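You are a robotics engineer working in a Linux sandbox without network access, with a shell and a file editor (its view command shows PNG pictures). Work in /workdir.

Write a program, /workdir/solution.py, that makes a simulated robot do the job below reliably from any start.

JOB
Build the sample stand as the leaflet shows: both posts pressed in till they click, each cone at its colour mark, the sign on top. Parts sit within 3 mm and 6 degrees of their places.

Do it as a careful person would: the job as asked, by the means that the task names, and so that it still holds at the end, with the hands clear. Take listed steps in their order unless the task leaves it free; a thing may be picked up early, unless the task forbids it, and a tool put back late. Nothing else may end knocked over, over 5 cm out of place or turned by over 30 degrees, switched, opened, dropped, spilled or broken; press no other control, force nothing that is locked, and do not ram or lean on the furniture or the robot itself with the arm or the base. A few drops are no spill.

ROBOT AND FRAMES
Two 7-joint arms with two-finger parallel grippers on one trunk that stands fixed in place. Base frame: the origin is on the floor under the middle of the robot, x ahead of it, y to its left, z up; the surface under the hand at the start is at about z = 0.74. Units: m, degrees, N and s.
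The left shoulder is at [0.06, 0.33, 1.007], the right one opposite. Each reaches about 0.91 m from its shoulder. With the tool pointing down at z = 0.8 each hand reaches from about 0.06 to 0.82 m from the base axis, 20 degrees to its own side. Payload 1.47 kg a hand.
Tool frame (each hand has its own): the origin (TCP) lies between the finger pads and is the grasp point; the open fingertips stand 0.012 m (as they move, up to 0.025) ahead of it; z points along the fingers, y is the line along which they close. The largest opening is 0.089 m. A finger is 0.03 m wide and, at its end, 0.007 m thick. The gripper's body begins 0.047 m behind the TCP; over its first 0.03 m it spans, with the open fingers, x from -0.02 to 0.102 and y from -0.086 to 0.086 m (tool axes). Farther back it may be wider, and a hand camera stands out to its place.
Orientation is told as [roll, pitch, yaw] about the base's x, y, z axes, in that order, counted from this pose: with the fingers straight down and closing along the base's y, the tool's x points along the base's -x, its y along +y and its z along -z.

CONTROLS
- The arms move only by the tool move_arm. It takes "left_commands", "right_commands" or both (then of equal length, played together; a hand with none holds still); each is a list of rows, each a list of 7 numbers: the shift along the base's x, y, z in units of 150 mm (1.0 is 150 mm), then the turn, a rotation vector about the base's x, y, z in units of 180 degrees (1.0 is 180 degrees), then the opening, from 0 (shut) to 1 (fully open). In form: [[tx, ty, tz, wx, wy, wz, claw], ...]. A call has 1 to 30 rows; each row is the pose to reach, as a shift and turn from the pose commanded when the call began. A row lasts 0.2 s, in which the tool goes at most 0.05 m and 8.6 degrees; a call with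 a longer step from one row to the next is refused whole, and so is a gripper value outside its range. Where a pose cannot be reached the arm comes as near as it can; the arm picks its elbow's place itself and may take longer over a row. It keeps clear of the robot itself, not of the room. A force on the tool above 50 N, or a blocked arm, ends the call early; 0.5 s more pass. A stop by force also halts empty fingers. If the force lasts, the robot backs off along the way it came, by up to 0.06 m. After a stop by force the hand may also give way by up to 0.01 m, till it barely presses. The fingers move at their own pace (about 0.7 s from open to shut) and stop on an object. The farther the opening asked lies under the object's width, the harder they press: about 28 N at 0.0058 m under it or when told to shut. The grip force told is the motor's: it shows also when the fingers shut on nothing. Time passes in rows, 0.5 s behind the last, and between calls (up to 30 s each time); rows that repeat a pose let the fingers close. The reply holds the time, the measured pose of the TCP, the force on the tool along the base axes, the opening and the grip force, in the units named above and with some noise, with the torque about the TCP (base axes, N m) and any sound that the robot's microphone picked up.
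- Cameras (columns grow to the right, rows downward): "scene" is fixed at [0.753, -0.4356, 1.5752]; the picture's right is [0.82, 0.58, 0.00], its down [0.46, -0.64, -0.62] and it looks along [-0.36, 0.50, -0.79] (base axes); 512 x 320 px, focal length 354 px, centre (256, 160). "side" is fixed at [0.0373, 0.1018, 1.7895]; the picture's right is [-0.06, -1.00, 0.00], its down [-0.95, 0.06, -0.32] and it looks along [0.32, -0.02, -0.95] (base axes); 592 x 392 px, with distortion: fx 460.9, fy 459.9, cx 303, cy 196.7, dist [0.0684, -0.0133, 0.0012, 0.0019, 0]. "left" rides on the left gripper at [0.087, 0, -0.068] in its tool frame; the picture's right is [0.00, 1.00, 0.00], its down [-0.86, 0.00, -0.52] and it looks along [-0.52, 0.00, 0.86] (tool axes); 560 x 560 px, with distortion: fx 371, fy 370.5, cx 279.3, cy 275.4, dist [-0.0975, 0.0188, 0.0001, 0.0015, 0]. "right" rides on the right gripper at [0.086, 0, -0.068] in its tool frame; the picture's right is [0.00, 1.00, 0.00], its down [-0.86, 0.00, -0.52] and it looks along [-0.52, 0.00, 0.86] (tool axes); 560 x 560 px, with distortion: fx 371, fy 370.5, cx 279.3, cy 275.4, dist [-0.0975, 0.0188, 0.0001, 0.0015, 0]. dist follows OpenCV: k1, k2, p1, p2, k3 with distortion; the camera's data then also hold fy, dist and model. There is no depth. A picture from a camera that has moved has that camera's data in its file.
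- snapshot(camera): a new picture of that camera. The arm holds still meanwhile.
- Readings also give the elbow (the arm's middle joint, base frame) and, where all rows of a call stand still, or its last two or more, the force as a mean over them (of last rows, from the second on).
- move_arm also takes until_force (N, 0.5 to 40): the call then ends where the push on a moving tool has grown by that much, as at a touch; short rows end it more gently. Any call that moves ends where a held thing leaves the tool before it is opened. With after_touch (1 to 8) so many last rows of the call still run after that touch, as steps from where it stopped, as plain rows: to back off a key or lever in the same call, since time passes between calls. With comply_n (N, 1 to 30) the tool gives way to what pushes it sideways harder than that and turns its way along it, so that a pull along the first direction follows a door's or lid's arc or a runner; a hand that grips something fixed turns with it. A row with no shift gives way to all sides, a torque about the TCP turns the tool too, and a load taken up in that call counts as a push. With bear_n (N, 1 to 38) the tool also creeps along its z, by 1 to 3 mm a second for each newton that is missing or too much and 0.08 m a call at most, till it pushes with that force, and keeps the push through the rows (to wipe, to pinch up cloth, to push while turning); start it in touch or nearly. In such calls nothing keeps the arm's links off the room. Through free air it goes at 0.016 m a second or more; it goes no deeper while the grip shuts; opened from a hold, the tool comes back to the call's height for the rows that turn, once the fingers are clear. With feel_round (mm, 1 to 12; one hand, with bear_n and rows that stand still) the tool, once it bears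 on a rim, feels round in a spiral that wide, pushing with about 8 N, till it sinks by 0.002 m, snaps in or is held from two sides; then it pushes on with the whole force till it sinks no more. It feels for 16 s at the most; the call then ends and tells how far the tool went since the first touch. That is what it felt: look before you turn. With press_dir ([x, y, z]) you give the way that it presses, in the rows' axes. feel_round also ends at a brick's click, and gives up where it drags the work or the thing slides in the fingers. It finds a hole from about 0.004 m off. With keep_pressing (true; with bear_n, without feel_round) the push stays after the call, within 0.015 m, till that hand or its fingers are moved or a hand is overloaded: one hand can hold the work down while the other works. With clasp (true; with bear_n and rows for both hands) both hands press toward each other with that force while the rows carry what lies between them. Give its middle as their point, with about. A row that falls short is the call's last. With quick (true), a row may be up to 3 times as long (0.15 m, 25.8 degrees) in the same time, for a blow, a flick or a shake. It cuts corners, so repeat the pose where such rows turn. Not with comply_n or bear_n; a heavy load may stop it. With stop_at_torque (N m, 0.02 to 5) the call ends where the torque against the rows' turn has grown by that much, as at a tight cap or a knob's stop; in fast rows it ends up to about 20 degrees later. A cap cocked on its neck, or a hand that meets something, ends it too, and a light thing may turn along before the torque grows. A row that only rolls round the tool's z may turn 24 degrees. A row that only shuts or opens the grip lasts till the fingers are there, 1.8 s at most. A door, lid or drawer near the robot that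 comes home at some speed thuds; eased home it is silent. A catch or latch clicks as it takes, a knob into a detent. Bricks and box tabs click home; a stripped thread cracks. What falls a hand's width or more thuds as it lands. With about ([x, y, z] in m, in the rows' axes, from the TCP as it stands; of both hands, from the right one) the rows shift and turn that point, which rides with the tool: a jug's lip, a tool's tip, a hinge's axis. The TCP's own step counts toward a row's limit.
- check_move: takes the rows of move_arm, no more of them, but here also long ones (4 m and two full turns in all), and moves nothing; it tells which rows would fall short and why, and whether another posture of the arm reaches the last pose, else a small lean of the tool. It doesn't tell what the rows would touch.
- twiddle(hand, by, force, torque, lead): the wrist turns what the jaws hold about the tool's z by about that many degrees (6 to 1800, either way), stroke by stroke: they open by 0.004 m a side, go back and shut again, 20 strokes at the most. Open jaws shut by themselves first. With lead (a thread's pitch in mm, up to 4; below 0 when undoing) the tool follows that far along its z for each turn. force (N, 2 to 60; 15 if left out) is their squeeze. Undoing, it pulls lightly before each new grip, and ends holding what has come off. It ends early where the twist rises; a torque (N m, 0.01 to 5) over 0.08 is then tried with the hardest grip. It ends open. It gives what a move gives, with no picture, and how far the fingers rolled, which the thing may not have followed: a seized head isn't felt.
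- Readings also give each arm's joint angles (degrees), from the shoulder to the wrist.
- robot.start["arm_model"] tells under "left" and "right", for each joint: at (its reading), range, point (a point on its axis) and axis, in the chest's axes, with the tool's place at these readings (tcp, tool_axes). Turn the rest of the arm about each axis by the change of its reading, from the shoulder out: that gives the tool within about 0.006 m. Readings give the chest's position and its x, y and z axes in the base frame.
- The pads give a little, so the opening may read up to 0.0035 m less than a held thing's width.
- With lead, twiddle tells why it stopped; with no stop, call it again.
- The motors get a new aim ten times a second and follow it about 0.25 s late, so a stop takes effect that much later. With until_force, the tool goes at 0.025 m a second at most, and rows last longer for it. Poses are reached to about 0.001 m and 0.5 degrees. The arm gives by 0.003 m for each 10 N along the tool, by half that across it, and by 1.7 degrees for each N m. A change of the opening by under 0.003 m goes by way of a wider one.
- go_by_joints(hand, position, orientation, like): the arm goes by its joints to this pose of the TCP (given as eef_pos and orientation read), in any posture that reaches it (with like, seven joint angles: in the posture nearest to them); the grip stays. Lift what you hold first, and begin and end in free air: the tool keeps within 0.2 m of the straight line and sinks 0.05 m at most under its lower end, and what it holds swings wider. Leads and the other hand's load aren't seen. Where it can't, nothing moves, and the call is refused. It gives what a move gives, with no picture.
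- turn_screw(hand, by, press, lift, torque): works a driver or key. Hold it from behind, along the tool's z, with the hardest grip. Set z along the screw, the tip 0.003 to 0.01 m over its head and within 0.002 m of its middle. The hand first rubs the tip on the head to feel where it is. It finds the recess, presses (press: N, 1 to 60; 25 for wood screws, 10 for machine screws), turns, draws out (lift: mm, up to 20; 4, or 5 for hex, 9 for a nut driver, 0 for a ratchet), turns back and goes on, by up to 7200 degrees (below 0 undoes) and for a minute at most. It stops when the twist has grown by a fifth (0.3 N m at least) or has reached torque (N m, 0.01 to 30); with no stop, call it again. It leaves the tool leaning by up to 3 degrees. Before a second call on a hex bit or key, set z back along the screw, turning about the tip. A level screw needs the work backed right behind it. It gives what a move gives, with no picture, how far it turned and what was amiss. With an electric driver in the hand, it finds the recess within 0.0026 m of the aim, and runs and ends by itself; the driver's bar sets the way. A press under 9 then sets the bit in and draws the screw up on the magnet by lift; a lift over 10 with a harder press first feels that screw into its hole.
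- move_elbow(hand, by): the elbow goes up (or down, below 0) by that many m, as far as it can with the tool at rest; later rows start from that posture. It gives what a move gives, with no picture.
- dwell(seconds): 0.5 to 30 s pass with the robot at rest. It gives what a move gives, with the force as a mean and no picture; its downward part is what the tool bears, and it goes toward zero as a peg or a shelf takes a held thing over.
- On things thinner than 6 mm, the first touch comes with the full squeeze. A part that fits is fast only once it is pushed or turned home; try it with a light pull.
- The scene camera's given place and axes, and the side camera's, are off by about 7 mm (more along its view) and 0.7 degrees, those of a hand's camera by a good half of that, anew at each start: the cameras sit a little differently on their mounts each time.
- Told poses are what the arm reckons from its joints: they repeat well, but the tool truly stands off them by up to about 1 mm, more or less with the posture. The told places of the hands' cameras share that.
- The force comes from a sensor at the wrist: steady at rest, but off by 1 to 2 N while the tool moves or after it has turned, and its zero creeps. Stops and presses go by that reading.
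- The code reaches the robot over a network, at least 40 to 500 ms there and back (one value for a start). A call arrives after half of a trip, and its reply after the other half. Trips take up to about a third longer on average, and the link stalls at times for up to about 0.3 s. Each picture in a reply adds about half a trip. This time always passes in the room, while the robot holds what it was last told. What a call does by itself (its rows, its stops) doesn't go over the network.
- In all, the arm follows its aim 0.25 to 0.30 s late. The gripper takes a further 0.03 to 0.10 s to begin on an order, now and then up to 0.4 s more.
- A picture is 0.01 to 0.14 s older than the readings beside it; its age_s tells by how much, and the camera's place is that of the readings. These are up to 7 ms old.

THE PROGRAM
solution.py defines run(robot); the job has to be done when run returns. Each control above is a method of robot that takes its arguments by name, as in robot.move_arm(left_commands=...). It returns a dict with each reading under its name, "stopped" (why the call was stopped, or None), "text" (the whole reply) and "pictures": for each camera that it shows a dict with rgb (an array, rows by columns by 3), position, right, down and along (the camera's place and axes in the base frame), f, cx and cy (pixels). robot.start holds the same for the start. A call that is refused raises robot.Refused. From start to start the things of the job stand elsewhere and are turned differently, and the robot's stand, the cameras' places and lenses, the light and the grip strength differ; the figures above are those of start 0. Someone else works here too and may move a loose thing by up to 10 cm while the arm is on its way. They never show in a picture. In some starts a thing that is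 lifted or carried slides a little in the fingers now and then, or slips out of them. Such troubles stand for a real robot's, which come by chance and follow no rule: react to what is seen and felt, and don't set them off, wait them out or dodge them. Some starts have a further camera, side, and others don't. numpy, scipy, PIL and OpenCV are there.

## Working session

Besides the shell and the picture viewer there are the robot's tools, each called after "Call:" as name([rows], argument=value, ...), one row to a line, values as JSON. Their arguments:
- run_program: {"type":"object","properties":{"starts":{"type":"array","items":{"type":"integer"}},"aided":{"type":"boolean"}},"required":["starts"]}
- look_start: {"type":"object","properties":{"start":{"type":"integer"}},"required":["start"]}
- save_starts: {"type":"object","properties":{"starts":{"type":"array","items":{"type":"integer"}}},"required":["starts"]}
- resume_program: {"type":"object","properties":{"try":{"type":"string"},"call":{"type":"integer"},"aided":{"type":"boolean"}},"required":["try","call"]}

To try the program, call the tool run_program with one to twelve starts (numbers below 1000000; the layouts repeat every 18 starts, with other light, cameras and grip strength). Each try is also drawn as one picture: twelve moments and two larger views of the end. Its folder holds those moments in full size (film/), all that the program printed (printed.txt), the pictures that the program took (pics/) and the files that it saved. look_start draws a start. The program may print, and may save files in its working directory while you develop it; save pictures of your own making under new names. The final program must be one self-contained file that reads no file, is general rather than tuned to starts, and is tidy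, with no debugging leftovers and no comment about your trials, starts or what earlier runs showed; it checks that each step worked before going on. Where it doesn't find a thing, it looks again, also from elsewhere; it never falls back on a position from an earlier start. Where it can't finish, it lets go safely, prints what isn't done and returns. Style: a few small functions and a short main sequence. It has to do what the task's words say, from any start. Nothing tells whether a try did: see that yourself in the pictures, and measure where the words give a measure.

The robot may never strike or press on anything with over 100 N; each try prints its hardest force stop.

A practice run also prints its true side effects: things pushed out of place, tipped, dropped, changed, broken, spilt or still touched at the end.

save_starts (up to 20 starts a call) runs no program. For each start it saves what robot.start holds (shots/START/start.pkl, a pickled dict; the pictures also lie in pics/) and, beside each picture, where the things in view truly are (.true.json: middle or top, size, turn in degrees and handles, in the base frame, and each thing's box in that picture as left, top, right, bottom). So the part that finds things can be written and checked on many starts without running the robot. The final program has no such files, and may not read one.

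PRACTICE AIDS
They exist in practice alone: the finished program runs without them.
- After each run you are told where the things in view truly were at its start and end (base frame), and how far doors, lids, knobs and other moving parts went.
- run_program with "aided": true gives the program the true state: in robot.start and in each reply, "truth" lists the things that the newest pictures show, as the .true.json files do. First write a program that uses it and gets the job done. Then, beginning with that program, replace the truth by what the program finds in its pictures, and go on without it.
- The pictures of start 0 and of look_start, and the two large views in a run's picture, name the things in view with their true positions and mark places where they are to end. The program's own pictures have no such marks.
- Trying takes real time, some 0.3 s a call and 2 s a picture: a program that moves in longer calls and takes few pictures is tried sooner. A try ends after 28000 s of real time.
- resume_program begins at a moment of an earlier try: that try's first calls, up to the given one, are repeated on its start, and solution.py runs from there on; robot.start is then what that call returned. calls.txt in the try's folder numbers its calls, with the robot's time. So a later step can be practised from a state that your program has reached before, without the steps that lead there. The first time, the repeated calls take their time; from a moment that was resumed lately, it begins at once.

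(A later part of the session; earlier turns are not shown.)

```bash
cd /workdir && cat src/b_vision.py src/c_arm.py
```

```text
# ---------------------------------------------------------------- seeing

Sighting = namedtuple("Sighting", "pose share views")  # share of the edges borne out; how many whole views they make
UNMOVED = (0.0015, 0.0015, 0.0007, 0.2, 0.2, 0.5)  # how far a pose may be off: shift and turn
RESTING = (0.006, 0.006, 0.004, 1, 1, 3)
FALLEN = (0.006, 0.006, 0.006, 5, 5, 5)


class Picture:
    """A hand camera's picture, with the camera's pose and the hand's own outline."""

    def __init__(self, data, tool, opening, mount):
        self.rgb = cv2.GaussianBlur(np.asarray(data["rgb"], np.float32), (0, 0), 0.8)
        self.focal = np.array([data["f"], data.get("fy", data["f"])])
        self.centre = np.array([data["cx"], data["cy"]])
        self.lens = data.get("dist", np.zeros(5))
        self.tool, self.camera = tool, tool @ mount
        self.fingers = Body(Shape(finger_solids(opening), spacing=0.05), tool)
        self.maps = {}

    def project(self, points):
        """Pixels of points that are given in the camera's axes."""
        depth = np.maximum(points[..., 2], 1e-3)
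        x, y = points[..., 0] / depth, points[..., 1] / depth
        k1, k2, p1, p2, _ = self.lens
        r2 = np.minimum(x * x + y * y, 2)
        radial = 1 + r2 * (k1 + k2 * r2)
        bent = np.stack([x * radial + 2 * p1 * x * y + p2 * (r2 + 2 * x * x),
                         y * radial + 2 * p2 * x * y + p1 * (r2 + 2 * y * y)], -1)
        return bent * self.focal + self.centre

    def pixels(self, points):
        return self.project(apply(inv(self.camera), points))

    def shows(self, points, screens=()):
        """Which points lie in the picture and not behind the fingers or one of the screening bodies."""
        pixels = self.pixels(points)
        shown = np.all((pixels > 3) & (pixels < np.array(self.rgb.shape[1::-1]) - 4), 1)
        for body, margin in [(self.fingers, 0.002)] + [(screen, 0.0005) for screen in screens]:
            own = inv(body.pose)
            shown[shown] = ~body.shape.hides(apply(own, points[shown]), apply(own, self.camera[:3, 3]), margin)
        return shown

    def colours(self, pixels):
        places = np.float32(pixels).reshape(len(pixels), -1, 2)
        found = cv2.remap(self.rgb, places, None, cv2.INTER_LINEAR, borderMode=cv2.BORDER_REPLICATE)
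        return found.reshape(*pixels.shape[:-1], 3)

    def outline(self, shape, frame, count=400):
        """The numbers of a shape's edge points that face the camera, their pixels and the edges' normals there."""
        seen = inv(self.camera) @ frame
        shown = shape.edges(inv(seen)[:3, 3], count)
        pixels = self.project(apply(seen, shape.points[shown]))
        along = unit(self.project(apply(seen, shape.points[shown] + 1e-4 * shape.tangents[shown])) - pixels)
        return shown, pixels, along[:, ::-1] * (1, -1)

    def nearness(self, blur):
        """For 8 directions, how near each pixel is to an edge across that direction, less the clutter around."""
        if blur not in self.maps:
            tone = 60 * np.sqrt(self.rgb + 10)
            dx, dy = cv2.Sobel(tone, -1, 1, 0), cv2.Sobel(tone, -1, 0, 1)
            edges = cv2.Canny(np.int16(dx), np.int16(dy), 40, 80, L2gradient=True) > 0
            doubled = np.sum((dx + 1j * dy) ** 2, 2)
            maps = []
            for k in range(8):
                aligned = edges & (abs(np.angle(doubled * np.exp(-1j * k * np.pi / 4))) < 0.65)
                near = np.exp(-(cv2.distanceTransform(np.uint8(~aligned), cv2.DIST_L2, 3) / blur) ** 2)
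                maps.append(np.pad(near - 0.6 * cv2.blur(near, (51, 51)), 1))
            self.maps[blur] = np.array(maps)
        return self.maps[blur]

    def scores(self, shape, frame, shifts, blur):
        """For each shift of the frame, how well the shape's edges lie on the picture's, and the share in view."""
        maps = self.nearness(blur)
        shown, _, normals = self.outline(shape, frame, 100)
        if not len(shown):
            return np.zeros((2, len(shifts)))
        some = np.linspace(0, len(shown) - 1, 80).astype(int)
        directions = np.rint(np.arctan2(normals[some, 1], normals[some, 0]) * 8 / np.pi).astype(int) % 8
        seen = apply(inv(self.camera) @ frame, shape.points[shown[some]]) + (shifts @ self.camera[:3, :3])[:, None]
        pixels = np.rint(self.project(seen) + 1).astype(int).clip(0, np.array(maps.shape[:0:-1]) - 1)
        found = maps[directions, pixels[..., 1], pixels[..., 0]]
        return found.mean(1), (found != 0).mean(1)

    def match(self, shape, frame, reach, screens=()):
        """For each edge point in view: its number, the picture's clearest edge within reach, its normal and strength."""
        outline = self.outline(shape, frame)
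        in_view = self.shows(apply(frame, shape.points[outline[0]]), screens)
        shown, pixels, normals = (column[in_view] for column in outline)
        if not len(shown):
            return shown, pixels, normals, np.zeros(0)
        offsets = np.arange(-reach - 1.5, reach + 1.6, 0.5)
        lines = pixels[:, None] + offsets[:, None] * normals[:, None]
        along = normals[:, None, ::-1] * (1, -1)
        strips = np.array([self.colours(lines + k * along) for k in (-1, 0, 1)])
        left, middle, right = strips / (2 * np.sqrt(strips.mean((0, 2), keepdims=True) + 10))
        profile = (left + middle + right) / 3
        slope = norm(profile[:, 2:] - profile[:, :-2], axis=2)
        skew = norm(right - left, axis=2)[:, 2:-2] / 2
        before, peak, after = slope[:, :-2], slope[:, 1:-1], slope[:, 2:]
        clear = (peak >= before) & (peak > after) & (peak > 0.12) & (skew < 0.5 * peak)
        worth = clear * np.sqrt(peak) * np.exp(-(offsets[2:-2] / reach) ** 2)
        best = (np.arange(len(shown)), worth.argmax(1))
        fine = 0.25 * (before - after)[best] / np.minimum((before - 2 * peak + after)[best], -1e-6)
        found = pixels + (offsets[2:-2][best[1]] + fine.clip(-0.25, 0.25))[:, None] * normals
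        return shown, found, normals, clear[best] * np.minimum(1, peak[best] / 0.4)


def align(pictures, shape, frame, spread, screens, pivot, reaches):
    """Moves the shape onto the pictures' edges; gives its pose, and which edge points show and are borne out."""
    spread, unknown, own = np.asarray(spread, float), np.zeros(6), inv(pivot) @ frame

    def moved(guess):
        return pivot @ pose(*np.split(guess * spread, 2)) @ own

    def misfit(guess):
        return np.concatenate([np.sum((picture.pixels(apply(moved(guess), shape.points[shown])) - found) * normals, 1)
                               for picture, (shown, found, normals, _) in zip(pictures, matches)])

    for reach in reaches:
        matches = [picture.match(shape, moved(unknown), reach, screens) for picture in pictures]
        strength = np.concatenate([match[3] for match in matches])
        weight = strength * min(1, 50 * len(pictures) / (strength.sum() + 1))  # neighbouring points err together
        for _ in range(3):
            errors = misfit(unknown)
            slopes = np.transpose([(misfit(unknown + step) - errors) / 1e-3 for step in 1e-3 * np.eye(6)])
            weighted = slopes.T * weight / (1 + (errors / (0.25 * reach)) ** 2) ** 2
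            unknown -= np.linalg.solve(weighted @ slopes + np.eye(6), weighted @ errors + unknown)
    return moved(unknown), np.concatenate([match[0] for match in matches]), strength * (abs(misfit(unknown)) < 1.2)


def fit(pictures, shape, frame, spread=RESTING, screens=(), pivot=None):
    """The shape's best pose very near this frame; the spread of its shift and turn is given in the pivot's axes."""
    pivot = pose(frame[:3, 3]) if pivot is None else pivot
    frame, shown, borne = align(pictures, shape, frame, spread, screens, pivot, (6, 4, 3, 2, 2))
    if len(pictures) > 1:  # each picture may be off by a little of its own
        singly = [align([picture], shape, frame, [0.0002] * 3 + [0.01] * 3, screens, pivot, (3, 2))[1:] for picture in pictures]
        shown, borne = map(np.concatenate, zip(*singly))
    lengthwise = shape.lengthwise[shown]
    share = np.sqrt(np.prod([(borne[edges].sum() + 3) / (edges.sum() + 5) for edges in (lengthwise, ~lengthwise)]))
    return Sighting(frame, share, len(shown) / np.mean([len(picture.outline(shape, frame)[0]) + 1 for picture in pictures]))


def search(pictures, shape, frames, shifts, blur, keep):
    """The few best and unlike poses, with their scores, that the frames give with these shifts."""
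    ranked, best = [], []
    for frame in frames:
        score, in_view = np.sum([picture.scores(shape, frame, shifts, blur) for picture in pictures], 0)
        score /= np.sqrt(np.maximum(in_view, 0.7))
        ranked.append((score.max(), pose(shifts[score.argmax()]) @ frame))
    for score, frame in sorted(ranked, key=lambda entry: -entry[0]):
        if len(best) < keep and all(apart(frame, other) > 0.012 or norm(frame - other) > 0.4 for _, other in best):
            best.append((score, frame))
    return best


def sweep(pictures, shape, rests, levels, screens, keep):
    """Rough poses of a shape that rests anywhere in view, in one of these ways and at about one of these levels."""
    cells = np.array(list(product(np.arange(0.2, 0.85, 0.08), np.arange(-0.64, 0.65, 0.08), levels)))
    cells = [cell for cell in cells if any(norm(cell - picture.camera[:3, 3]) < 0.6
                                           and picture.shows(cell + grid(0.04, 2), screens).any() for picture in pictures)]
    rough = search(pictures, shape, [pose(cell) @ rest for cell in cells for rest in rests], grid(0.036, 10), 6, 2 * keep)
    return [frame for _, frame in rough if any(picture.shows(frame[None, :3, 3], screens).any() for picture in pictures)][:keep]


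def find_standing(pictures, shape, rests, screens):
    """Sightings of a shape that stands anywhere on the table or on the board."""
    shifts = np.vstack([grid(0.008, 7) + (0, 0, height) for height in (-0.008, 0.004)])
    likely = [search(pictures, shape, [nudged(frame, (0, 0, 0, 0, 0, turn)) for turn in np.arange(-4.5, 5, 1.5)], shifts, 2.5, 1)[0]
              for frame in sweep(pictures, shape, rests, [TABLE + 0.008], screens, 40)]
    return [fit(pictures, shape, frame, RESTING, screens) for _, frame in sorted(likely, key=lambda entry: -entry[0])[:8]]


def settle(pictures, shape, frame, eye):
    """From a pose that looks about right from the eye, climbs to the score and pose that suit all the pictures best."""
    ray = unit(frame[:3, 3] - eye)
    for step, blur in ((12, 6), (8, 4), (4, 3), (2, 2.5)):
        shifts = (np.linspace(-3, 3, 13)[:, None, None] * ray + grid(0.6, 3)).reshape(-1, 3) * step / 1000
        length = frame[:3, shape.long_axis]
        for axis in (unit(np.cross(length, ray)), length, 0.3 * ray):
            frames = [nudged(frame, np.r_[0, 0, 0, k * step * axis]) for k in (0, -1, 1, -2, 2)]
            score, frame = search(pictures, shape, frames, shifts, blur, 1)[0]
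    return score, frame


def find_fallen(pictures, shape, rests, screens):
    """Sightings of a shape that lies anywhere, also aslant or on other things."""
    likely = [settle(pictures, shape, frame, picture.camera[:3, 3]) for picture in pictures[-2:]
              for frame in sweep([picture], shape, rests, TABLE + np.arange(0.01, 0.18, 0.04), screens, 12)]
    return [fit(pictures, shape, frame, FALLEN, screens) for _, frame in sorted(likely, key=lambda entry: -entry[0])[:8]]


def track(pictures, shape, frame, screens=(), spread=UNMOVED):
    """The shape's best pose within about a centimetre and a few degrees of this frame."""
    frames = [nudged(frame, (0, 0, 0, 0, 0, turn)) for turn in (0, -2, 2, -4, 4)]
    _, nearby = search(pictures, shape, frames, grid(0.012, 17), 3, 1)[0]
    here, there = fit(pictures, shape, frame, spread, screens), fit(pictures, shape, nearby, RESTING, screens)
    return there if there.share > here.share + 0.05 else here


def track_held(picture, shape, frame, rock):
    """The best pose near this frame of a shape between the pads, where it may have slid, swung or rocked by so much."""
    tool, sideways, twist = picture.tool, 0.0005 + rock * 0.0003, 0.4 + rock / 2
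    swung = [tool @ pose(turn=(tilt, swing, 0)) @ inv(tool) @ frame for tilt in {0, -rock, rock} for swing in range(-30, 31, 2)]
    slid = search([picture], shape, swung, grid(0.021, 15, tool[:3, ::2].T[:2]), 5, 5)
    here = fit([picture], shape, frame, (0.0015, sideways, 0.001, 0.5, 1, 0.5), pivot=tool)
    others = [fit([picture], shape, start, (0.004, sideways, 0.004, twist, 3, twist), pivot=tool)
              for start in [frame] + [start for _, start in slid]]
    return max(here, *others, key=lambda other: other.share - 5 * apart(other.pose, frame) - 0.05 * (other is not here))


def find_fingertips(pictures):
    """Where the open fingertips seem to be in the first picture; in the mean of all, they alone stay sharp."""
    mean = copy(pictures[0])
    mean.rgb, mean.maps = np.mean([picture.rgb for picture in pictures], 0), {}
    mean.fingers = Body(FINGERTIPS, mean.tool)
    _, frame = search([mean], FINGERTIPS, [mean.tool], grid(0.015, 21, np.eye(3)), 4, 1)[0]
    for _ in range(3):
        frame, share, views = fit([mean], FINGERTIPS, frame, (0.004, 0.004, 0.004, 1, 1, 1))
    return Sighting(frame, share, views)


def calibrate(pictures, sightings):
    """From the fingertips and sightings of the base from several sides: the camera's offset, and the base's pose."""
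    spread = np.array([[0.005] * 3 + [0.5] * 3, [0.02, 0.02, 0.002, 0.1, 0.1, 3]] + [[0.0005] * 3 + [0.05] * 3] * len(pictures))
    start = raised(levelled(sightings[0].pose), BOARD + 0.01 - sightings[0].pose[2, 3])
    points = [BASE.cloud[picture.shows(apply(sighting.pose, BASE.cloud))][::8] for picture, sighting in zip(pictures, sightings)]
    seen = [picture.pixels(apply(sighting.pose, some)) for picture, sighting, some in zip(pictures, sightings, points)]
    first, tips = pictures[0], find_fingertips(pictures)

    def misfit(guess):
        offset, base, *slips = guess.reshape(-1, 6) * spread
        back = inv(pose(offset[:3], offset[3:]))
        errors = [picture.project(apply(back @ inv(nudged(picture.camera, slip)) @ nudged(start, base), some)) - pixels
                  for picture, slip, some, pixels in zip(pictures, slips, points, seen)]
        if tips.share > 0.75:
            errors.append(first.project(apply(back @ inv(first.camera) @ first.tool, FINGERTIPS.cloud))
                          - first.pixels(apply(tips.pose, FINGERTIPS.cloud)))
        return np.r_[guess, np.concatenate(errors).ravel()]

    offset, base, *_ = least_squares(misfit, np.zeros(spread.size), loss="soft_l1", f_scale=2).x.reshape(-1, 6) * spread
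    return pose(offset[:3], offset[3:]), nudged(start, base)


def tint(pictures, points, normals, screens=()):
    """The hue of a surface, from green (below zero) to red; None if too little of it faces the cameras."""
    colours = []
    for picture in pictures:
        facing = np.sum(unit(picture.camera[:3, 3] - points) * normals, 1) > 0.15
        shown = points[facing & picture.shows(points, screens)]
        colours += list(picture.colours(picture.pixels(shown))) if len(shown) else []
    return np.median([np.log((red + 5) / (green + 5)) for red, green, _ in colours]) if len(colours) >= 10 else None


# ---------------------------------------------------------------- moving

class Arm:
    """One arm with its gripper and its camera."""

    def __init__(self, robot, side):
        self.robot, self.side = robot, side
        self.outward = 1 if side == "left" else -1
        self.shoulder = np.array([0.06, 0.33 * self.outward, 1.007])
        self.home = pose((0.32, 0.47 * self.outward, 1.08), (0, 0, 75 * self.outward)) @ DOWN
        self.claw = 1.0
        self.part = self.grip = None  # what the fingers hold, and how
        self.mark_tints, self.sounds = [], ""
        told = self.read(robot.start)["pictures"][side]
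        axes = Rotation.from_matrix(np.transpose([told["right"], told["down"], told["along"]]))
        self.mount = inv(self.tool) @ pose(told["position"], axes.as_rotvec(degrees=True))  # the camera in the tool's axes

    def read(self, reply):
        turn = Rotation.from_euler("xyz", reply[f"{self.side}_orientation"], degrees=True).as_rotvec(degrees=True)
        self.tool = pose(reply[f"{self.side}_eef_pos"], turn) @ DOWN
        self.opening = reply[f"{self.side}_opening"]
        self.sounds += "".join(line for line in reply.get("text", "").splitlines() if "heard" in line)
        return reply

    def is_home(self):
        return apart(self.tool, self.home) < 0.02

    def look(self):
        data = self.robot.snapshot(camera=self.side)["pictures"][self.side]
        return Picture(data, self.tool, self.opening, self.mount)

    def bodies(self, tool):
        """The hand and what it holds, with the tool at this pose."""
        held = [Body(self.part.shape, tool @ self.grip.held)] if self.part else []
        return [hand(tool, self.opening)] + held

    def angles(self, tool):
        """The tool's lean, the bearing of the wrist from the shoulder, and the wrist's roll from that bearing."""
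        lean = lean_of(-tool[:3, 2])
        upright = pose(turn=-lean) @ tool @ DOWN
        wrist = backed(tool, 0.247)[:3, 3] - self.shoulder
        bearing = np.degrees(np.arctan2(wrist[1], wrist[0]))
        return lean, bearing, (np.degrees(np.arctan2(upright[1, 0], upright[0, 0])) - bearing) % 360

    def stretch(self, tool):
        """The distance from the shoulder to the middle of the wrist, as a share of the arm's length."""
        wrist = backed(tool, 0.247)[:3, 3] - self.shoulder
        return norm(wrist - 0.076 * unit(wrist - tool[:3, 2] * (wrist @ tool[:3, 2]))) / 0.625

    def way(self, waypoints, step=0.035, turn=7.5):
        """Poses on straight lines from the tool through the waypoints, with the wrist rolling the way that it can."""
        tools = []
        for start, end in zip([self.tool, *waypoints], waypoints):
            first, last = (np.r_[tool[:3, 3], lean, bearing + roll]
                           for tool in (start, end) for lean, bearing, roll in [self.angles(tool)])
            change = last - first
            count = int(max(norm(change[:3]) / step, (norm(change[3:6]) + abs(change[6])) / turn)) + 1
            tools += [pose(at[:3], at[3:6]) @ yawed(at[6]) @ DOWN for at in np.linspace(first, last, count + 1)[1:]]
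        return tools

    def commands(self, tools):
        rows, turn = [], np.zeros(3)
        for tool in tools:
            shortest = turn_of(tool @ inv(self.tool))
            turn = min(shortest, shortest - 360 * unit(shortest), key=lambda onward: norm(onward - turn))
            rows.append([*(tool - self.tool)[:3, 3] / 0.15, *turn / 180, self.claw])
        return {f"{self.side}_commands": np.array(rows).tolist()}

    def reaches(self, waypoints):
        try:
            return "fall short" not in self.robot.check_move(**self.commands(self.way(waypoints, 0.3, 45)))["text"]
        except self.robot.Refused:
            return False

    def play(self, tools, **options):
        """One call through these poses; tells whether it was stopped."""
        try:
            reply = self.read(self.robot.move_arm(**self.commands(tools), **options))
        except self.robot.Refused as refusal:
            raise Trouble(f"a move was refused ({refusal})")
        if self.part:
            self.part.pose = self.tool @ self.grip.held
            if self.opening < 0.5 * self.grip.width:
                self.part.lose()
                self.part = None
                raise Trouble("it slipped out of the fingers")
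        return bool(reply["stopped"])

    def move(self, *waypoints):
        """Goes through free air."""
        tools = self.way(waypoints) + [waypoints[-1]] * 2
        for some in np.array_split(tools, len(tools) // 22 + 1):
            if self.play(some) or apart(self.tool, some[-1]) > 0.01:
                raise Trouble("the arm did not get where it was sent")

    def feel_to(self, goal, force, step=0.002, **options):
        """Goes slowly to the goal, or till it touches something; tells whether it did touch."""
        tools = self.way([goal], step)
        return any(self.play(some, until_force=force, **options) for some in np.array_split(tools, len(tools) // 30 + 1))

    def open(self, opening=FULL_OPENING):
        self.part, self.claw = None, min(1, opening / FULL_OPENING)
        if abs(self.opening - opening) > 0.002:
            self.play([self.tool])

    def grasp(self, part, grip):
        self.claw = 0
        self.play([self.tool])
        if not -max(0.008, 0.15 * grip.width) < self.opening - grip.width < 0.005 or self.opening < 0.5 * grip.width:
            raise Trouble("the fingers did not close on it")
        self.part, self.grip = part, Grip(grip.held, self.opening)
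        part.pose = self.tool @ grip.held

    def unwind(self):
        """Goes home by the joints, into a posture from which the whole table can be worked."""
        self.open()
        for height in (0, 0.04, -0.04):
            try:
                self.read(self.robot.go_by_joints(
                    hand=self.side, position=[0.38, 0.40 * self.outward, 1.08 + height],
                    orientation=[0, 0, 45 * self.outward], like=[-10, -25, 0, 120, 0, 85, -145]))
                return
            except self.robot.Refused:
                continue


def travel(arm, goal, obstacles):
    """Rises, crosses over at the lowest level that clears everything well, and comes down to the goal."""
    ways = []
    for level in np.arange(min(arm.tool[2, 3], goal[2, 3]), 1.16, 0.015):
        corners = [raised(tool, max(0, level - tool[2, 3])) for tool in (arm.tool, goal)]
        crossing = arm.way(corners, 0.015)[len(arm.way(corners[:1], 0.015)) - 1:]
        ways.append((min(min(lowest(body) - BOARD - 0.015, clearance(body, obstacles))
                         for tool in crossing for body in arm.bodies(tool)), corners))
        if ways[-1][0] > 0.015:
            break
    room, corners = max(ways, key=lambda way: way[0])
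    if room < 0.003:
        raise Trouble("there is no free way")
    arm.move(*corners, goal)
```

```bash
cd /workdir && cat src/d_cell.py
```

```text
# ---------------------------------------------------------------- the things on the table

Grip = namedtuple("Grip", "held width")  # the part's pose in the tool's axes, and its width between the pads
Kind = namedtuple("Kind", "shape least_share least_views rests turns grips entry aside", defaults=((), (), 0, 0))
# entry: how far over its seat a part engages; aside: how far off it is held for the camera to see the stand


def grip(width, point, lean=0, depth=0.0, spin=0, roll=0):
    """A grip across a part's y axis at this point of it, which lies so deep ahead of the TCP."""
    return Grip(inv(backed(pose(point, (roll, 0, 0)) @ pose(turn=(0, lean, 0)) @ DOWN @ yawed(spin), depth)), width)


def resting(height, yaws=(0,), turn=(0, 0, 0)):
    return [yawed(yaw) @ pose((0, 0, height), turn) for yaw in yaws]


ROUND, ENDWISE, SIDEWAYS = range(0, 360, 15), (0, 180), (0, 20, -20)
BASES = Kind(BASE, 0.6, 0.6, [resting(0.01, range(0, 360, 8))])
LEAFLETS = Kind(LEAFLET, 0.6, 0.3, [resting(0.1305, range(-120, -59, 4))])
POSTS = Kind(POST, 0.42, 1.1, [resting(0.0855), resting(0.009, range(0, 360, 8), (0, 93, 0))], ROUND,
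             [grip(0.013, (0, 0, 0.0495), lean) for lean in SIDEWAYS]
             + [grip(width, (0, 0, height), 93 + lean, depth + abs(lean) / 4000, spin) for lean in SIDEWAYS for spin in ENDWISE
                for width, height, depth in ((0.013, -0.003, 0.019), (0.022, -0.045, 0.017))], 0.014)
PLATES = Kind(PLATE, 0.65, 1.1, [resting(0.014, range(0, 180, 6))], ENDWISE,
              [grip(0.058, (along, 0, 0), lean, depth) for along in (0.012, 0.05, -0.05) for lean in SIDEWAYS
               for depth in (0.010, 0.019)], 0.104, 0.135)
CONES = Kind(CONE, 0.5, 1.1, [resting(0.05), resting(0.0217, range(0, 360, 12), (0, 83.6, 0))], ROUND,
             [grip(0.054, (0, 0, 0.045), lean) for lean in SIDEWAYS]
             + [grip(width, (0, 0, height), 84 + lean, 0.0135 + abs(lean) / 4000, spin) for lean in (*SIDEWAYS, 35) for spin in ENDWISE
                for width, height in ((0.044, -0.012), (0.039, -0.035))], 0.053)
SIGNS = Kind(SIGN, 0.5, 1.1, [resting(0.028, range(0, 180, 6)), resting(0.009, range(0, 360, 6), (96, 0, 0))], ENDWISE,
             [grip(0.0043, (-0.038, 0, 0.017 + abs(lean) / 8000), lean) for lean in SIDEWAYS]
             + [grip(0.012, (0.111, 0, -0.02), 0, 0.019, spin, roll) for spin in ENDWISE for roll in (90, -90)], 0.014, 0.08)


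class Thing:
    def __init__(self, name, kind, seat=None, mark=None):
        self.name, self.kind, self.shape, self.mark = name, kind, kind.shape, mark
        self.seat = None if seat is None else pose(seat)  # in the base's axes
        self.pose, self.seated, self.clicked = None, False, False
        self.lost_at, self.blocked = None, []  # where it was last, and tool poses at which it could not be taken

    def lose(self):
        if self.pose is not None:
            self.lost_at, self.pose = self.pose[:3, 3], None


class Cell:
    """The robot's arms, and what is known of the things around them."""

    def __init__(self, robot):
        self.arms = [Arm(robot, "left"), Arm(robot, "right")]
        self.base, self.leaflet = Thing("base", BASES), Thing("leaflet", LEAFLETS)
        self.posts = [Thing(f"post {i + 1}", POSTS, (x, 0, POST_LEVEL)) for i, x in enumerate(POST_PLACES)]
        self.plate, self.sign = Thing("hole plate", PLATES, (0, 0, PLATE_LEVEL)), Thing("sign", SIGNS, (0, 0, SIGN_LEVEL))
        self.cones = [Thing(f"cone {i + 1}", CONES, (x, 0, CONE_LEVEL), i) for i, x in enumerate(CONE_PLACES)]
        self.parts = [*self.posts, self.plate, *self.cones, self.sign]

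    def known(self, *without):
        return [thing for thing in [self.base, self.leaflet, *self.parts] if thing.pose is not None and thing not in without]

    def stand(self):
        """The shape of the base with what is built on it so far, and the things that this shape stands for."""
        if self.plate.seated:
            return BASE_WITH_PLATE, [self.base, *self.posts, self.plate]
        return (BASE_WITH_POSTS, [self.base, *self.posts]) if all(post.seated for post in self.posts) else (BASE, [self.base])

    def other(self, arm):
        return self.arms[arm is self.arms[0]]

    def around(self, arm, *without):
        """What this arm must keep clear of."""
        other = self.other(arm)
        return self.known(arm.part, *without) + ([] if other.is_home() else [hand(other.tool, other.opening)])

    def seat(self, part):
        return self.base.pose @ part.seat

    def put(self, thing, frame, weight=1.0):
        """Notes where a thing is, with this weight if it has hardly moved; what sits in the base goes with the base."""
        if thing.pose is not None and abs(apply(frame - thing.pose, thing.shape.cloud)).max() < 0.004:
            frame = nudged(thing.pose, weight * np.r_[(frame - thing.pose)[:3, 3], turn_of(frame @ inv(thing.pose))])
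        thing.pose = frame
        for part in self.parts:
            if part.seated:
                part.pose = self.seat(part)

    def arms_for(self, place):
        """The free arms, the nearer first; one that is out already counts as a little nearer."""
        return sorted((arm for arm in self.arms if not arm.part), key=lambda arm: norm(arm.shoulder - place) + 0.12 * arm.is_home())

    def park(self, arm):
        if not arm.is_home():
            travel(arm, arm.home, self.around(arm))


# ---------------------------------------------------------------- finding

VIEW_LEVEL = 1.05
SEARCH_SPOTS = [(0.48, 0.05), (0.48, 0.05), (0.35, 0.3), (0.55, 0.3), (0.58, -0.05), (0.55, -0.3), (0.4, -0.4), (0.33, -0.2), (0.3, 0)]


def view(cell, arm, spot, roll, slant=0.0, back=0.0):
    """A picture of a spot on the table from above; the hand stands slant, or as much as it must, toward the shoulder."""
    inward = unit((arm.shoulder - spot) * (1, 1, 0))
    yaw = np.degrees(np.arctan2(-inward[1], -inward[0])) + arm.outward * roll
    for pull in np.arange(slant, 0.8, 0.02):
        place = np.r_[(spot + pull * inward)[:2], VIEW_LEVEL]
        tool = pose(place, lean_of(unit(min(pull, 0.13) * inward + (0, 0, 0.29)))) @ yawed(yaw) @ DOWN @ pose((back, 0, 0))
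        if arm.stretch(tool) < 0.95 and tool[0, 3] < 0.6:
            break
    cell.park(cell.other(arm))
    travel(arm, tool, cell.around(arm))
    arm.open()
    return arm.look()


def mark_of(arm, pictures, frame, screens):
    """The number of the base's mark whose colour a cone at this frame has."""
    wall = abs(CONE.cloud[:, 2]) < 0.04
    outward = unit(unit(CONE.cloud[wall] * (1, 1, 0)) - (0, 0, 0.11))
    hue = tint(pictures, apply(frame, CONE.cloud[wall]), outward @ frame[:3, :3].T, screens)
    return None if hue is None else np.argmin(abs(np.array(arm.mark_tints) - hue))


def has_room(cell, thing, frame, others):
    """Whether a thing can be at this frame: not in the table, in another thing, or more than a little under the leaflet."""
    body = Body(thing.shape, frame)
    seats = [Body(part.shape, cell.seat(part)) for part in cell.parts if part.kind is thing.kind]
    if thing is cell.base or clearance(body, seats) < 0:
        others = [other for other in others if other.kind is thing.kind]
    return lowest(body) > TABLE - 0.012 and all(clearance(body, [other]) > (-0.02 if other is cell.leaflet else -0.005)
                                                for other in others)


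def accept(cell, arm, thing, pictures, sightings, others, least_share, least_views):
    """Takes the clearest sighting that can be this thing; tells whether there was one."""
    for sighting in sorted(sightings, key=lambda sighting: -sighting.share):
        if sighting.share < least_share or sighting.views < least_views or not has_room(cell, thing, sighting.pose, others):
            continue
        mark = None if thing.mark is None else mark_of(arm, pictures, sighting.pose, others)
        if mark == thing.mark or mark is None and thing.pose is not None and apart(thing.pose, sighting.pose) < 0.02:
            cell.put(thing, levelled(sighting.pose), 0.1 if thing is cell.base else 1)
            return True
    return False


def confirm(cell, arm, thing, pictures):
    """Whether the pictures show the thing about where it was or, if it has been lost, in its seat."""
    if thing.pose is None and (thing.lost_at is None or thing.seat is None):
        return False
    others = cell.known(thing)
    sighting = track(pictures, thing.shape, cell.seat(thing) if thing.pose is None else thing.pose, others)
    return accept(cell, arm, thing, pictures, [sighting], others, thing.kind.least_share, 0.3)


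def discover(cell, arm, things, pictures, finders):
    """Searches the pictures for things whose place is not known, first as they stand, then as they lie."""
    missing = list(things)
    for finder, lying, kind in product(finders, (False, True), (BASES, LEAFLETS, PLATES, SIGNS, POSTS, CONES)):
        wanted = [thing for thing in missing if thing.kind is kind]
        if wanted and lying < len(kind.rests) and kind.least_views < len(pictures):
            sightings = finder(pictures, kind.shape, kind.rests[lying], cell.known(*missing))
            least_share = max(kind.least_share, 0.58 if lying or finder is find_fallen else 0)
            for thing in wanted:
                if accept(cell, arm, thing, pictures, sightings, cell.known(*missing), least_share, kind.least_views):
                    missing.remove(thing)


def locate(cell, thing):
    """Looks where a thing was and then all over the table, till it is found and a further look confirms it."""
    last = thing.lost_at if thing.pose is None else thing.pose[:3, 3]
    spots = ([] if last is None else [last] * 3) + [np.r_[spot, TABLE] for spot in SEARCH_SPOTS]
    arm, pictures = cell.arms_for(spots[0])[0], []
    for _, roll in zip(range(16), cycle((50, 140, 200, 100))):
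        if thing.pose is None and not spots:
            break
        spot = spots.pop(0) if thing.pose is None else thing.pose[:3, 3]
        if spot[1] * arm.outward < -0.25 and arm.mark_tints and not cell.other(arm).part:
            arm, pictures = cell.other(arm), []
        pictures = [*(pictures[-2:] if arm.mark_tints else []), view(cell, arm, spot, roll, back=0.06)]
        in_view = [other for other in cell.known(thing, cell.leaflet) if not other.seated and other is not cell.other(arm).part
                   and pictures[-1].shows(apply(other.pose, other.shape.cloud), cell.known(other)).mean() > 0.8]
        moved = [other for other in in_view if not confirm(cell, arm, other, pictures[-1:])]
        discover(cell, arm, moved, pictures[-2:], [find_standing])
        if not confirm(cell, arm, thing, pictures[-1:]):
            thing.lose()
            discover(cell, arm, [thing], pictures, [find_standing, find_fallen] if thing in cell.parts else [find_standing])
        elif not moved or len(pictures) > 1:
            return
    raise Trouble(f"the {thing.name} is nowhere to be seen")


def calibrate_camera(cell, arm):
    """Learns how the arm's camera sits on the hand and how the base's marks look in it; returns the pictures."""
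    for _ in range(3):
        pictures = [view(cell, arm, cell.base.pose[:3, 3] + (ahead, outward * arm.outward, 0), roll, slant)
                    for ahead, outward, roll, slant in
                    ((0, -0.11, 40, 0), (0, 0, 100, 0.15), (0, 0.1, 210, 0.13), (-0.08, 0.03, 130, 0), (0.02, 0.12, 35, 0))]
        sightings = [track([picture], BASE, cell.base.pose, spread=RESTING) for picture in pictures]
        clear = [pair for pair in zip(pictures, sightings) if pair[1].share > 0.65 and pair[1].views > 0.5]
        if len(clear) >= 4:
            offset, base = calibrate(*zip(*clear))
            cell.put(cell.base, levelled(base), 0.5 if cell.other(arm).mark_tints else 1)
            arm.mount = arm.mount @ offset
            for picture in pictures:
                picture.camera = picture.camera @ offset
            patches = [apply(base, grid(0.002, 4) * (6, 1, 0) + mark.mean(0)) for mark in MARKS]
            arm.mark_tints = [tint(pictures, patch, (0, 0, 1)) for patch in patches]
            return pictures
        locate(cell, cell.base)
    raise Trouble("the base does not show clearly")


def survey(cell):
    """Calibrates both cameras and finds every part."""
    for arm in cell.arms:
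        arm.unwind()
    locate(cell, cell.base)
    for arm, likely in zip(cell.arms, ([*cell.posts, cell.plate], [*cell.cones, cell.sign])):
        pictures = calibrate_camera(cell, arm)
        if cell.leaflet.pose is None:
            discover(cell, arm, [cell.leaflet], pictures[::4], [find_standing])
        pictures = pictures[2:] + [view(cell, arm, cell.base.pose[:3, 3] + (0, 0.25 * arm.outward, 0), 90)]
        discover(cell, arm, likely, pictures, [find_standing])
    for part in cell.parts:
        if part.pose is None:
            locate(cell, part)
```

```bash
cd /workdir && cat src/e_task.py src/z_dev.py
```

```text
# ---------------------------------------------------------------- planning

TAKING_GAP, LEAVING_GAP = 0.009, 0.006  # between each pad and the part


def clear_opening(width, gap):
    return min(FULL_OPENING, width + 2 * gap)


def holds(cell, arm, part, frame, grip, gap, rise):
    """The tool poses, with their costs and the handiest first, at which a hand has the part at this frame."""
    floor, options = min(BOARD, lowest(Body(part.shape, frame))) + 0.0005, []
    for tool in (frame @ yawed(turn) @ inv(grip.held) for turn in part.kind.turns):
        lean, _, roll = arm.angles(tool)
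        stretch = max(arm.stretch(tool), arm.stretch(raised(tool, rise)))
        if norm(lean) > 50 or not 25 < roll < 335 or stretch > 1:
            continue
        hands = [hand(tool, grip.width), hand(tool, clear_opening(grip.width, gap))]
        room = min(clearance(body, cell.known(part)) for body in hands)
        if room > 0.002 and min(map(lowest, hands)) > floor:
            cost = norm(lean) / 15 + 20 * max(0, stretch - 0.9) + max(0, 0.02 - room) / 0.005
            options.append((cost + abs((arm.outward * roll) % 360 - 100) / 150, tool))
    return sorted(options, key=lambda option: option[0])


def seat_holds(cell, arm, part, grip):
    return [tool for _, tool in holds(cell, arm, part, cell.seat(part), grip, LEAVING_GAP, part.kind.entry + 0.04)]


def meetings(cell, giver, part, first):
    """Yields ways to pass a part on in the air: the giver's tool pose, and the other hand's grip and tool pose."""
    taker, giving, options = cell.other(giver), inv(first.held), []
    for second in part.kind.grips:
        for turn in part.kind.turns if seat_holds(cell, taker, part, second) else ():
            taking = yawed(turn) @ inv(second.held)
            room = clearance(hand(giving, clear_opening(first.width, LEAVING_GAP)), [hand(taking, clear_opening(second.width, TAKING_GAP))])
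            if room > 0.005 and giving[:3, 2] @ taking[:3, 2] < 0.7:
                options.append((abs(giving[:3, 0] @ taking[:3, 1]) + 2 * abs(taking[2, 0]) - 50 * room, second, taking))
    for _, second, taking in sorted(options, key=lambda option: option[0])[:8]:
        toward, down = unit(giving[:3, 2] - taking[:3, 2]), unit(giving[:3, 2] + taking[:3, 2])
        between = np.eye(4)
        between[:3] = np.transpose([np.cross(toward, -down), toward, -down, (giving + taking)[:3, 3] / 2])
        for height, x, y, swing in product(np.arange(0.9, 1.07, 0.04), (0.45, 0.35), (0, 0.12, -0.12), (0, 25, -25)):
            frame = pose((x, y, height), (0, 0, 90 + 90 * giver.outward + swing)) @ inv(between)
            tools = frame @ giving, frame @ taking
            bodies = [Body(part.shape, frame), *(hand(tool, FULL_OPENING) for tool in tools)]
            if (all(30 < arm.angles(tool)[2] < 330 and 0.42 < arm.stretch(tool) < 0.95 for arm, tool in zip((giver, taker), tools))
                    and all(lowest(body) > BOARD + 0.05 and clearance(body, cell.known(part)) > 0.025 for body in bodies)):
                yield tools[0], second, tools[1]
                break


def plan_pick(cell, part):
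    """The arm, grip and tool pose to take the part with: such that this hand can seat it, or else pass it on."""
    picks = sorted(((cost + 2 * rank + number / 10, arm, grip, tool) for rank, arm in enumerate(cell.arms_for(part.pose[:3, 3]))
                    for number, grip in enumerate(part.kind.grips)
                    for cost, tool in holds(cell, arm, part, part.pose, grip, TAKING_GAP, 0.06)[:7:3]
                    if all(apart(tool, tried) > 0.008 or norm(tool - tried) > 0.3 for tried in part.blocked)),
                   key=lambda pick: pick[0])
    for passing, (_, arm, grip, tool) in product((False, True), picks):
        onward = ([way[0] for way in meetings(cell, arm, part, grip)] if passing else seat_holds(cell, arm, part, grip))[:4:3]
        for goal in onward:
            cell.park(cell.other(arm))
            if arm.reaches([backed(tool, 0.06), tool, raised(tool, 0.06), raised(goal, 0.05), goal]):
                return arm, grip, tool
    raise Trouble("no grip takes it to its place")


# ---------------------------------------------------------------- handling

def aim(cell, arm, part, held):
    """Looks at the part from close by; returns the tool pose at which the hand has it in this way."""
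    sighting = track([arm.look()], part.shape, part.pose, cell.around(arm, part))
    if sighting.share < 0.85 * part.kind.least_share:
        raise Trouble("it is no longer where it was")
    spin = turn_of(inv(part.pose) @ sighting.pose)[2] if part.kind.turns is ROUND else 0
    part.pose = levelled(sighting.pose) @ yawed(-spin)
    return part.pose @ inv(held)


def take(cell, arm, part, width, tool):
    """Closes the fingers on the part, after feeling that their tips have room to do so."""
    held, opening = inv(tool) @ part.pose, clear_opening(width, TAKING_GAP)
    spare = finger_length(width) - finger_length(opening) + 0.002
    travel(arm, backed(tool, 0.06), cell.around(arm))
    arm.open(opening)
    try:
        tool = aim(cell, arm, part, held)
        arm.feel_to(backed(tool, 0.055), 5)
        arm.feel_to(backed(tool, -spare), 4, 0.004)
        tool = aim(cell, arm, part, held)
        short = max(0, (inv(arm.tool) @ tool)[2, 3] + spare)
        if short > 0.005 or arm.feel_to(backed(tool, short), 8):
            part.blocked.append(tool)
            raise Trouble("the fingers met something on their way")
        arm.grasp(part, Grip(raised(held, short), width))
    except Trouble:
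        let_go(arm, opening)
        raise
    part.seated = part.clicked = False


def let_go(arm, opening):
    """Opens the fingers and draws the hand back."""
    arm.open(opening)
    arm.move(backed(arm.tool, 0.05))


def lift(cell, arm):
    """Lifts what the hand holds, after drawing it out from under the leaflet if it lies there."""
    if cell.leaflet.pose is not None and clearance(arm.part, [cell.leaflet]) < 0:
        away = unit((arm.part.pose - cell.leaflet.pose)[:3, 3] * (1, 1, 0))
        arm.feel_to(pose(0.035 * away + (0, 0, 0.008)) @ arm.tool, 8)
    arm.move(raised(arm.tool, 0.04))


def check_load(arm):
    """Measures how the part lies in the fingers now; returns the picture."""
    picture = arm.look()
    sighting = track_held(picture, arm.part.shape, arm.part.pose, 5 if arm.part.kind is CONES else 0)
    if sighting.share < arm.part.kind.least_share:
        raise Trouble("it does not lie properly in the fingers")
    arm.part.pose, arm.grip = sighting.pose, Grip(inv(arm.tool) @ sighting.pose, arm.grip.width)
    return picture


def hand_over(cell, giver, part):
    """Passes the part to the other hand, in a grip that can seat it."""
    taker = cell.other(giver)
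    for giving, grip, taking in meetings(cell, giver, part, giver.grip):
        if giver.reaches([raised(giver.tool, 0.04), giving, backed(giving, 0.05)]):
            held = inv(taking) @ giving @ giver.grip.held
            travel(giver, giving, cell.around(giver))
            check_load(giver)
            taking = part.pose @ inv(held)
            if taker.reaches([backed(taking, 0.06), taking]):
                take(cell, taker, part, grip.width, taking)
                return let_go(giver, clear_opening(giver.opening, LEAVING_GAP))
    raise Trouble("it cannot be passed to the other hand")


def measure_stand(cell, picture, weight):
    shape, members = cell.stand()
    sighting = track([picture], shape, cell.base.pose, cell.known(*members))
    if sighting.share > 0.5:
        cell.put(cell.base, levelled(sighting.pose), weight)
    elif sighting.views > 0.1:
        locate(cell, cell.base)
        raise Trouble("the base was not where it had been")


def insert(arm, part, goal):
    """Lowers the part into its seat, feeling round where it catches; tells whether it got there."""
    arm.sounds = ""
    for spiral in (0,) if part.kind is CONES else (2, 4, 0):
        short = (arm.tool - goal)[2, 3]
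        arm.feel_to(raised(arm.tool, -short - 0.005), 4)
        if (arm.tool - goal)[2, 3] < 0.004:
            break
        if not spiral:
            return False
        arm.play([arm.tool] * 3, bear_n=8, feel_round=spiral, press_dir=[0, 0, -1])
    if part.kind is POSTS:
        for force in (8, 14):
            if "snap" not in arm.sounds:
                arm.feel_to(raised(arm.tool, -0.006), force, 0.001)
        part.clicked = "snap" in arm.sounds
    return True


def fit_in(cell, arm, part, tool):
    """Carries the held part to the stand, lines it up by what the camera shows and lowers it; tells whether it is in."""
    entry, front = part.kind.entry, cell.base.pose[:3, 1] * -np.sign(cell.base.pose[0, 1])
    turned = inv(cell.base.pose) @ tool @ arm.grip.held
    travel(arm, pose(part.kind.aside * front) @ raised(tool, entry + 0.02), cell.around(arm))
    measure_stand(cell, check_load(arm), 0.4 if part.kind.aside else 0.7)
    seat = cell.base.pose @ turned
    if part.kind.aside:
        arm.move(raised(seat @ inv(arm.grip.held), entry + 0.02))
        check_load(arm)
    arm.move(raised(seat @ inv(arm.grip.held), entry + 0.005))
    if insert(arm, part, seat @ inv(arm.grip.held)):
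        return True
    arm.move(raised(arm.tool, max(0.02, entry + 0.02 - (part.pose - seat)[2, 3])))
    return False


def set_aside(cell, arm, origin):
    """Sets the held part down gently where it was taken from."""
    part = arm.part
    tools = [tool for _, tool in holds(cell, arm, part, origin, arm.grip, LEAVING_GAP, 0.04)]
    tool = tools[0] if tools else pose((origin - part.pose)[:3, 3] * (1, 1, 0)) @ arm.tool
    height = lowest(Body(part.shape, tool @ arm.grip.held)) - BOARD
    try:
        travel(arm, raised(tool, 0.05 - height), cell.around(arm))
    finally:
        if arm.part:
            arm.feel_to(raised(arm.tool, TABLE - 0.003 - lowest(part)), 3, 0.003)
        let_go(arm, clear_opening(arm.opening, LEAVING_GAP))


def move_part(cell, part):
    """Takes the part and brings it into its seat, by way of the other hand if need be."""
    origin, (arm, grip, tool) = part.pose, plan_pick(cell, part)
    take(cell, arm, part, grip.width, tool)
    lift(cell, arm)
    for _ in range(5):
        try:
            cell.park(cell.other(arm))
            check_load(arm)
            tool = next((tool for tool in seat_holds(cell, arm, part, arm.grip)[:6]
                         if arm.reaches([raised(tool, part.kind.entry + 0.04), tool])), None)
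            if tool is None:
                hand_over(cell, arm, part)
            elif fit_in(cell, arm, part, tool):
                return let_go(arm, clear_opening(arm.opening, LEAVING_GAP))
        except Trouble as trouble:
            print(f"{part.name}: {trouble}")
        arm = next((arm for arm in cell.arms if arm.part), None)
        if arm is None:
            return
    set_aside(cell, arm, origin)


def is_seated(cell, part):
    error = inv(cell.seat(part)) @ part.pose
    return (norm(error[:2, 3]) < 0.004 and abs(error[2, 3]) < 0.005 and norm(lean_of(error[:3, 2])) < 5
            and (part.kind.turns is ROUND or abs(error[0, 1]) < 0.05) and (part.clicked or part.kind is not POSTS))


def mount(cell, part, attempts=6):
    """Works on a part till a look at it shows it in its seat."""
    for attempt in range(attempts + 1):
        locate(cell, part)
        part.seated = is_seated(cell, part)
        if part.seated:
            return
        try:
            if 0 < attempt < attempts:
                locate(cell, cell.base)
            if attempt < attempts:
                move_part(cell, part)
        except Trouble as trouble:
            print(f"{part.name}: {trouble}")
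    raise Trouble(f"the {part.name} could not be put in its place")


def run(robot):
    cell = Cell(robot)
    try:
        survey(cell)
        lying_first = sorted(cell.cones, key=lambda cone: cone.pose[2, 2] > 0.9)
        for part in [*cell.posts, cell.plate, *lying_first, cell.sign]:
            mount(cell, part)
        print("The stand is built.")
    except Trouble as trouble:
        print(f"Stopped: {trouble}. Not in place:", ", ".join(part.name for part in cell.parts if not part.seated))
    try:
        for arm in cell.arms:
            cell.park(arm)
    except Trouble as trouble:
        print(f"The hands could not be parked: {trouble}.")


# ================================================================ development hooks
import pickle as _pk, time as _tm, traceback as _tb
_log = open("log.txt", "w"); _txt = open("text.txt", "w"); _rec = []; _st = {"pic": 0, "calls": 0, "clock": 0, "truth": {}}
def L(*a): print(f"[{_st['calls']} {_st['clock']:.0f}s cpu{_tm.process_time():.0f}]", *a, file=_log, flush=True)
def fm(T): return f"({T[0,3]:.4f},{T[1,3]:.4f},{T[2,3]:.4f}) tilt{norm(lean_of(T[:3,2])):.1f} yaw{np.degrees(np.arctan2(T[1,0],T[0,0])):.1f}"
class _Robot:
    def __init__(s, r): s.r = r; s.start = r.start; s.Refused = r.Refused
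    def __getattr__(s, name):
        def call(**kw):
            _st["calls"] += 1
            try: r = getattr(s.r, name)(**kw)
            except s.r.Refused as e: L(name, "REFUSED", e); raise
            _st["clock"] = r.get("clock", _st["clock"]); _txt.write(f"--- {_st['calls']} {name}\n" + "\n".join(l for l in r["text"].split("\n") if not l.startswith("chest")) + "\n"); _txt.flush()
            if name == "check_move":
                if "fall short" in r["text"]: L("check", r["text"][:260].replace("\n", " "))
            elif name != "snapshot":
                h = kw.get("hand") or ("left" if "left_commands" in kw else "right")
                ex = [l[:330 if "feel_round" in kw else 60] for l in r["text"].split("\n") if not l.startswith(("left", "right", "chest", "clock"))]
                L(" ", h[0], len(kw.get(h + "_commands", [])), {k: v for k, v in kw.items() if "commands" not in k and k not in ("like", "hand", "press_dir")} or "", r[h + "_eef_pos"], r[h + "_orientation"], "F", r[h + "_wrist_force"], "w", r[h + "_opening"], *ex)
            return r
        return call
_look = Arm.look
def _look2(s):
    r = s.robot.snapshot(camera=s.side); d = r["pictures"][s.side]; _st["pic"] += 1
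    p = Picture(d, s.tool, s.opening, s.mount); p.n = _st["pic"]
    _rec.append(dict(n=p.n, data={**{k: v for k, v in d.items() if k != "rgb"}, "png": cv2.imencode(".png", np.asarray(d["rgb"]))[1]}, tool=s.tool, opening=s.opening, mount=s.mount, side=s.side, truth=r.get("truth"),
                     known=[(t.name, t.pose, t.seated) for t in _st["cell"].known()], load=s.part and s.grip.held))
    L("  picture", p.n); return p
Arm.look = _look2
_names = {id(v): k for k, v in list(globals().items()) if isinstance(v, Shape)}
def _wrap(name, before=None, after=None):
    f = globals()[name]
    def g(*a, **k):
        if before: L(name, before(*a, **k))
        try: r = f(*a, **k)
        except Trouble as t: L(name, "TROUBLE", t); raise
        if after and after(r, *a, **k) != []: L(name, "->", after(r, *a, **k))
        return r
    globals()[name] = g
def _sg(s): return f"{fm(s.pose)} share {s.share:.2f} views {s.views:.1f}"
_wrap("track", after=lambda r, P, sh, *a, **k: f"{_names[id(sh)]} {_sg(r)}")
_wrap("track_held", after=lambda r, p, sh, f, k: f"{_names[id(sh)]} {_sg(r)} moved(tool) {((inv(p.fingers.pose) @ (r.pose - f))[:3, 3] * 1e3).round(1)} {(p.fingers.pose[:3, :3].T @ turn_of(r.pose @ inv(f))).round(1)}")
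_wrap("calibrate", after=lambda r, *a: f"{(r[0][:3, 3] * 1e3).round(1)} {turn_of(r[0]).round(2)} {fm(r[1])}")
_wrap("accept", after=lambda r, c, a, t, P, S, *x: S and f"{t.name} {r and fm(t.pose)} of " + " ".join(f"{s.share:.2f}/{s.views:.1f}" for s in sorted(S, key=lambda s: -s.share)[:5]))
_wrap("mount", before=lambda c, p, *a: "=========== " + p.name)
_wrap("plan_pick", after=lambda r, c, p: r and f"{r[0].side} grip {[g is r[1] for g in p.kind.grips].index(True)} {fm(r[2] @ DOWN)}")
_wrap("hand_over", before=lambda *a: "")
_wrap("insert", before=lambda a, p, g, *x: f"goal {fm(g @ DOWN)} off {((a.tool - g)[:3, 3] * 1e3).round(1)} {turn_of(a.tool @ inv(g)).round(2)}", after=lambda r, a, p, g, *x: f"{r} off {((a.tool - g)[:3, 3] * 1e3).round(1)} {turn_of(a.tool @ inv(g)).round(2)}")
_wrap("is_seated", after=lambda r, c, p: f"{r} {((inv(c.seat(p)) @ p.pose)[:3, 3] * 1e3).round(1)}")
_wrap("mark_of", after=lambda r, a, *x: f"{r}")
_wrap("tint", after=lambda r, *x: r and round(float(r), 2))
_wrap("measure_stand", after=lambda r, c, *p: fm(c.base.pose))
for _n in ("take", "fit_in", "locate", "set_aside", "travel"): _wrap(_n)
_cell_init = Cell.__init__
def _ci(s, r): _cell_init(s, r); _st["cell"] = s
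Cell.__init__ = _ci
_run = run
def run(robot):
    try: _run(_Robot(robot))
    except Exception: L(_tb.format_exc()); print(_tb.format_exc()[-900:])
    finally:
        _pk.dump(_rec, open("rec.pkl", "wb")); print("calls", _st["calls"], "pictures", _st["pic"], "clock", _st["clock"], "cpu", round(_tm.process_time()))
```

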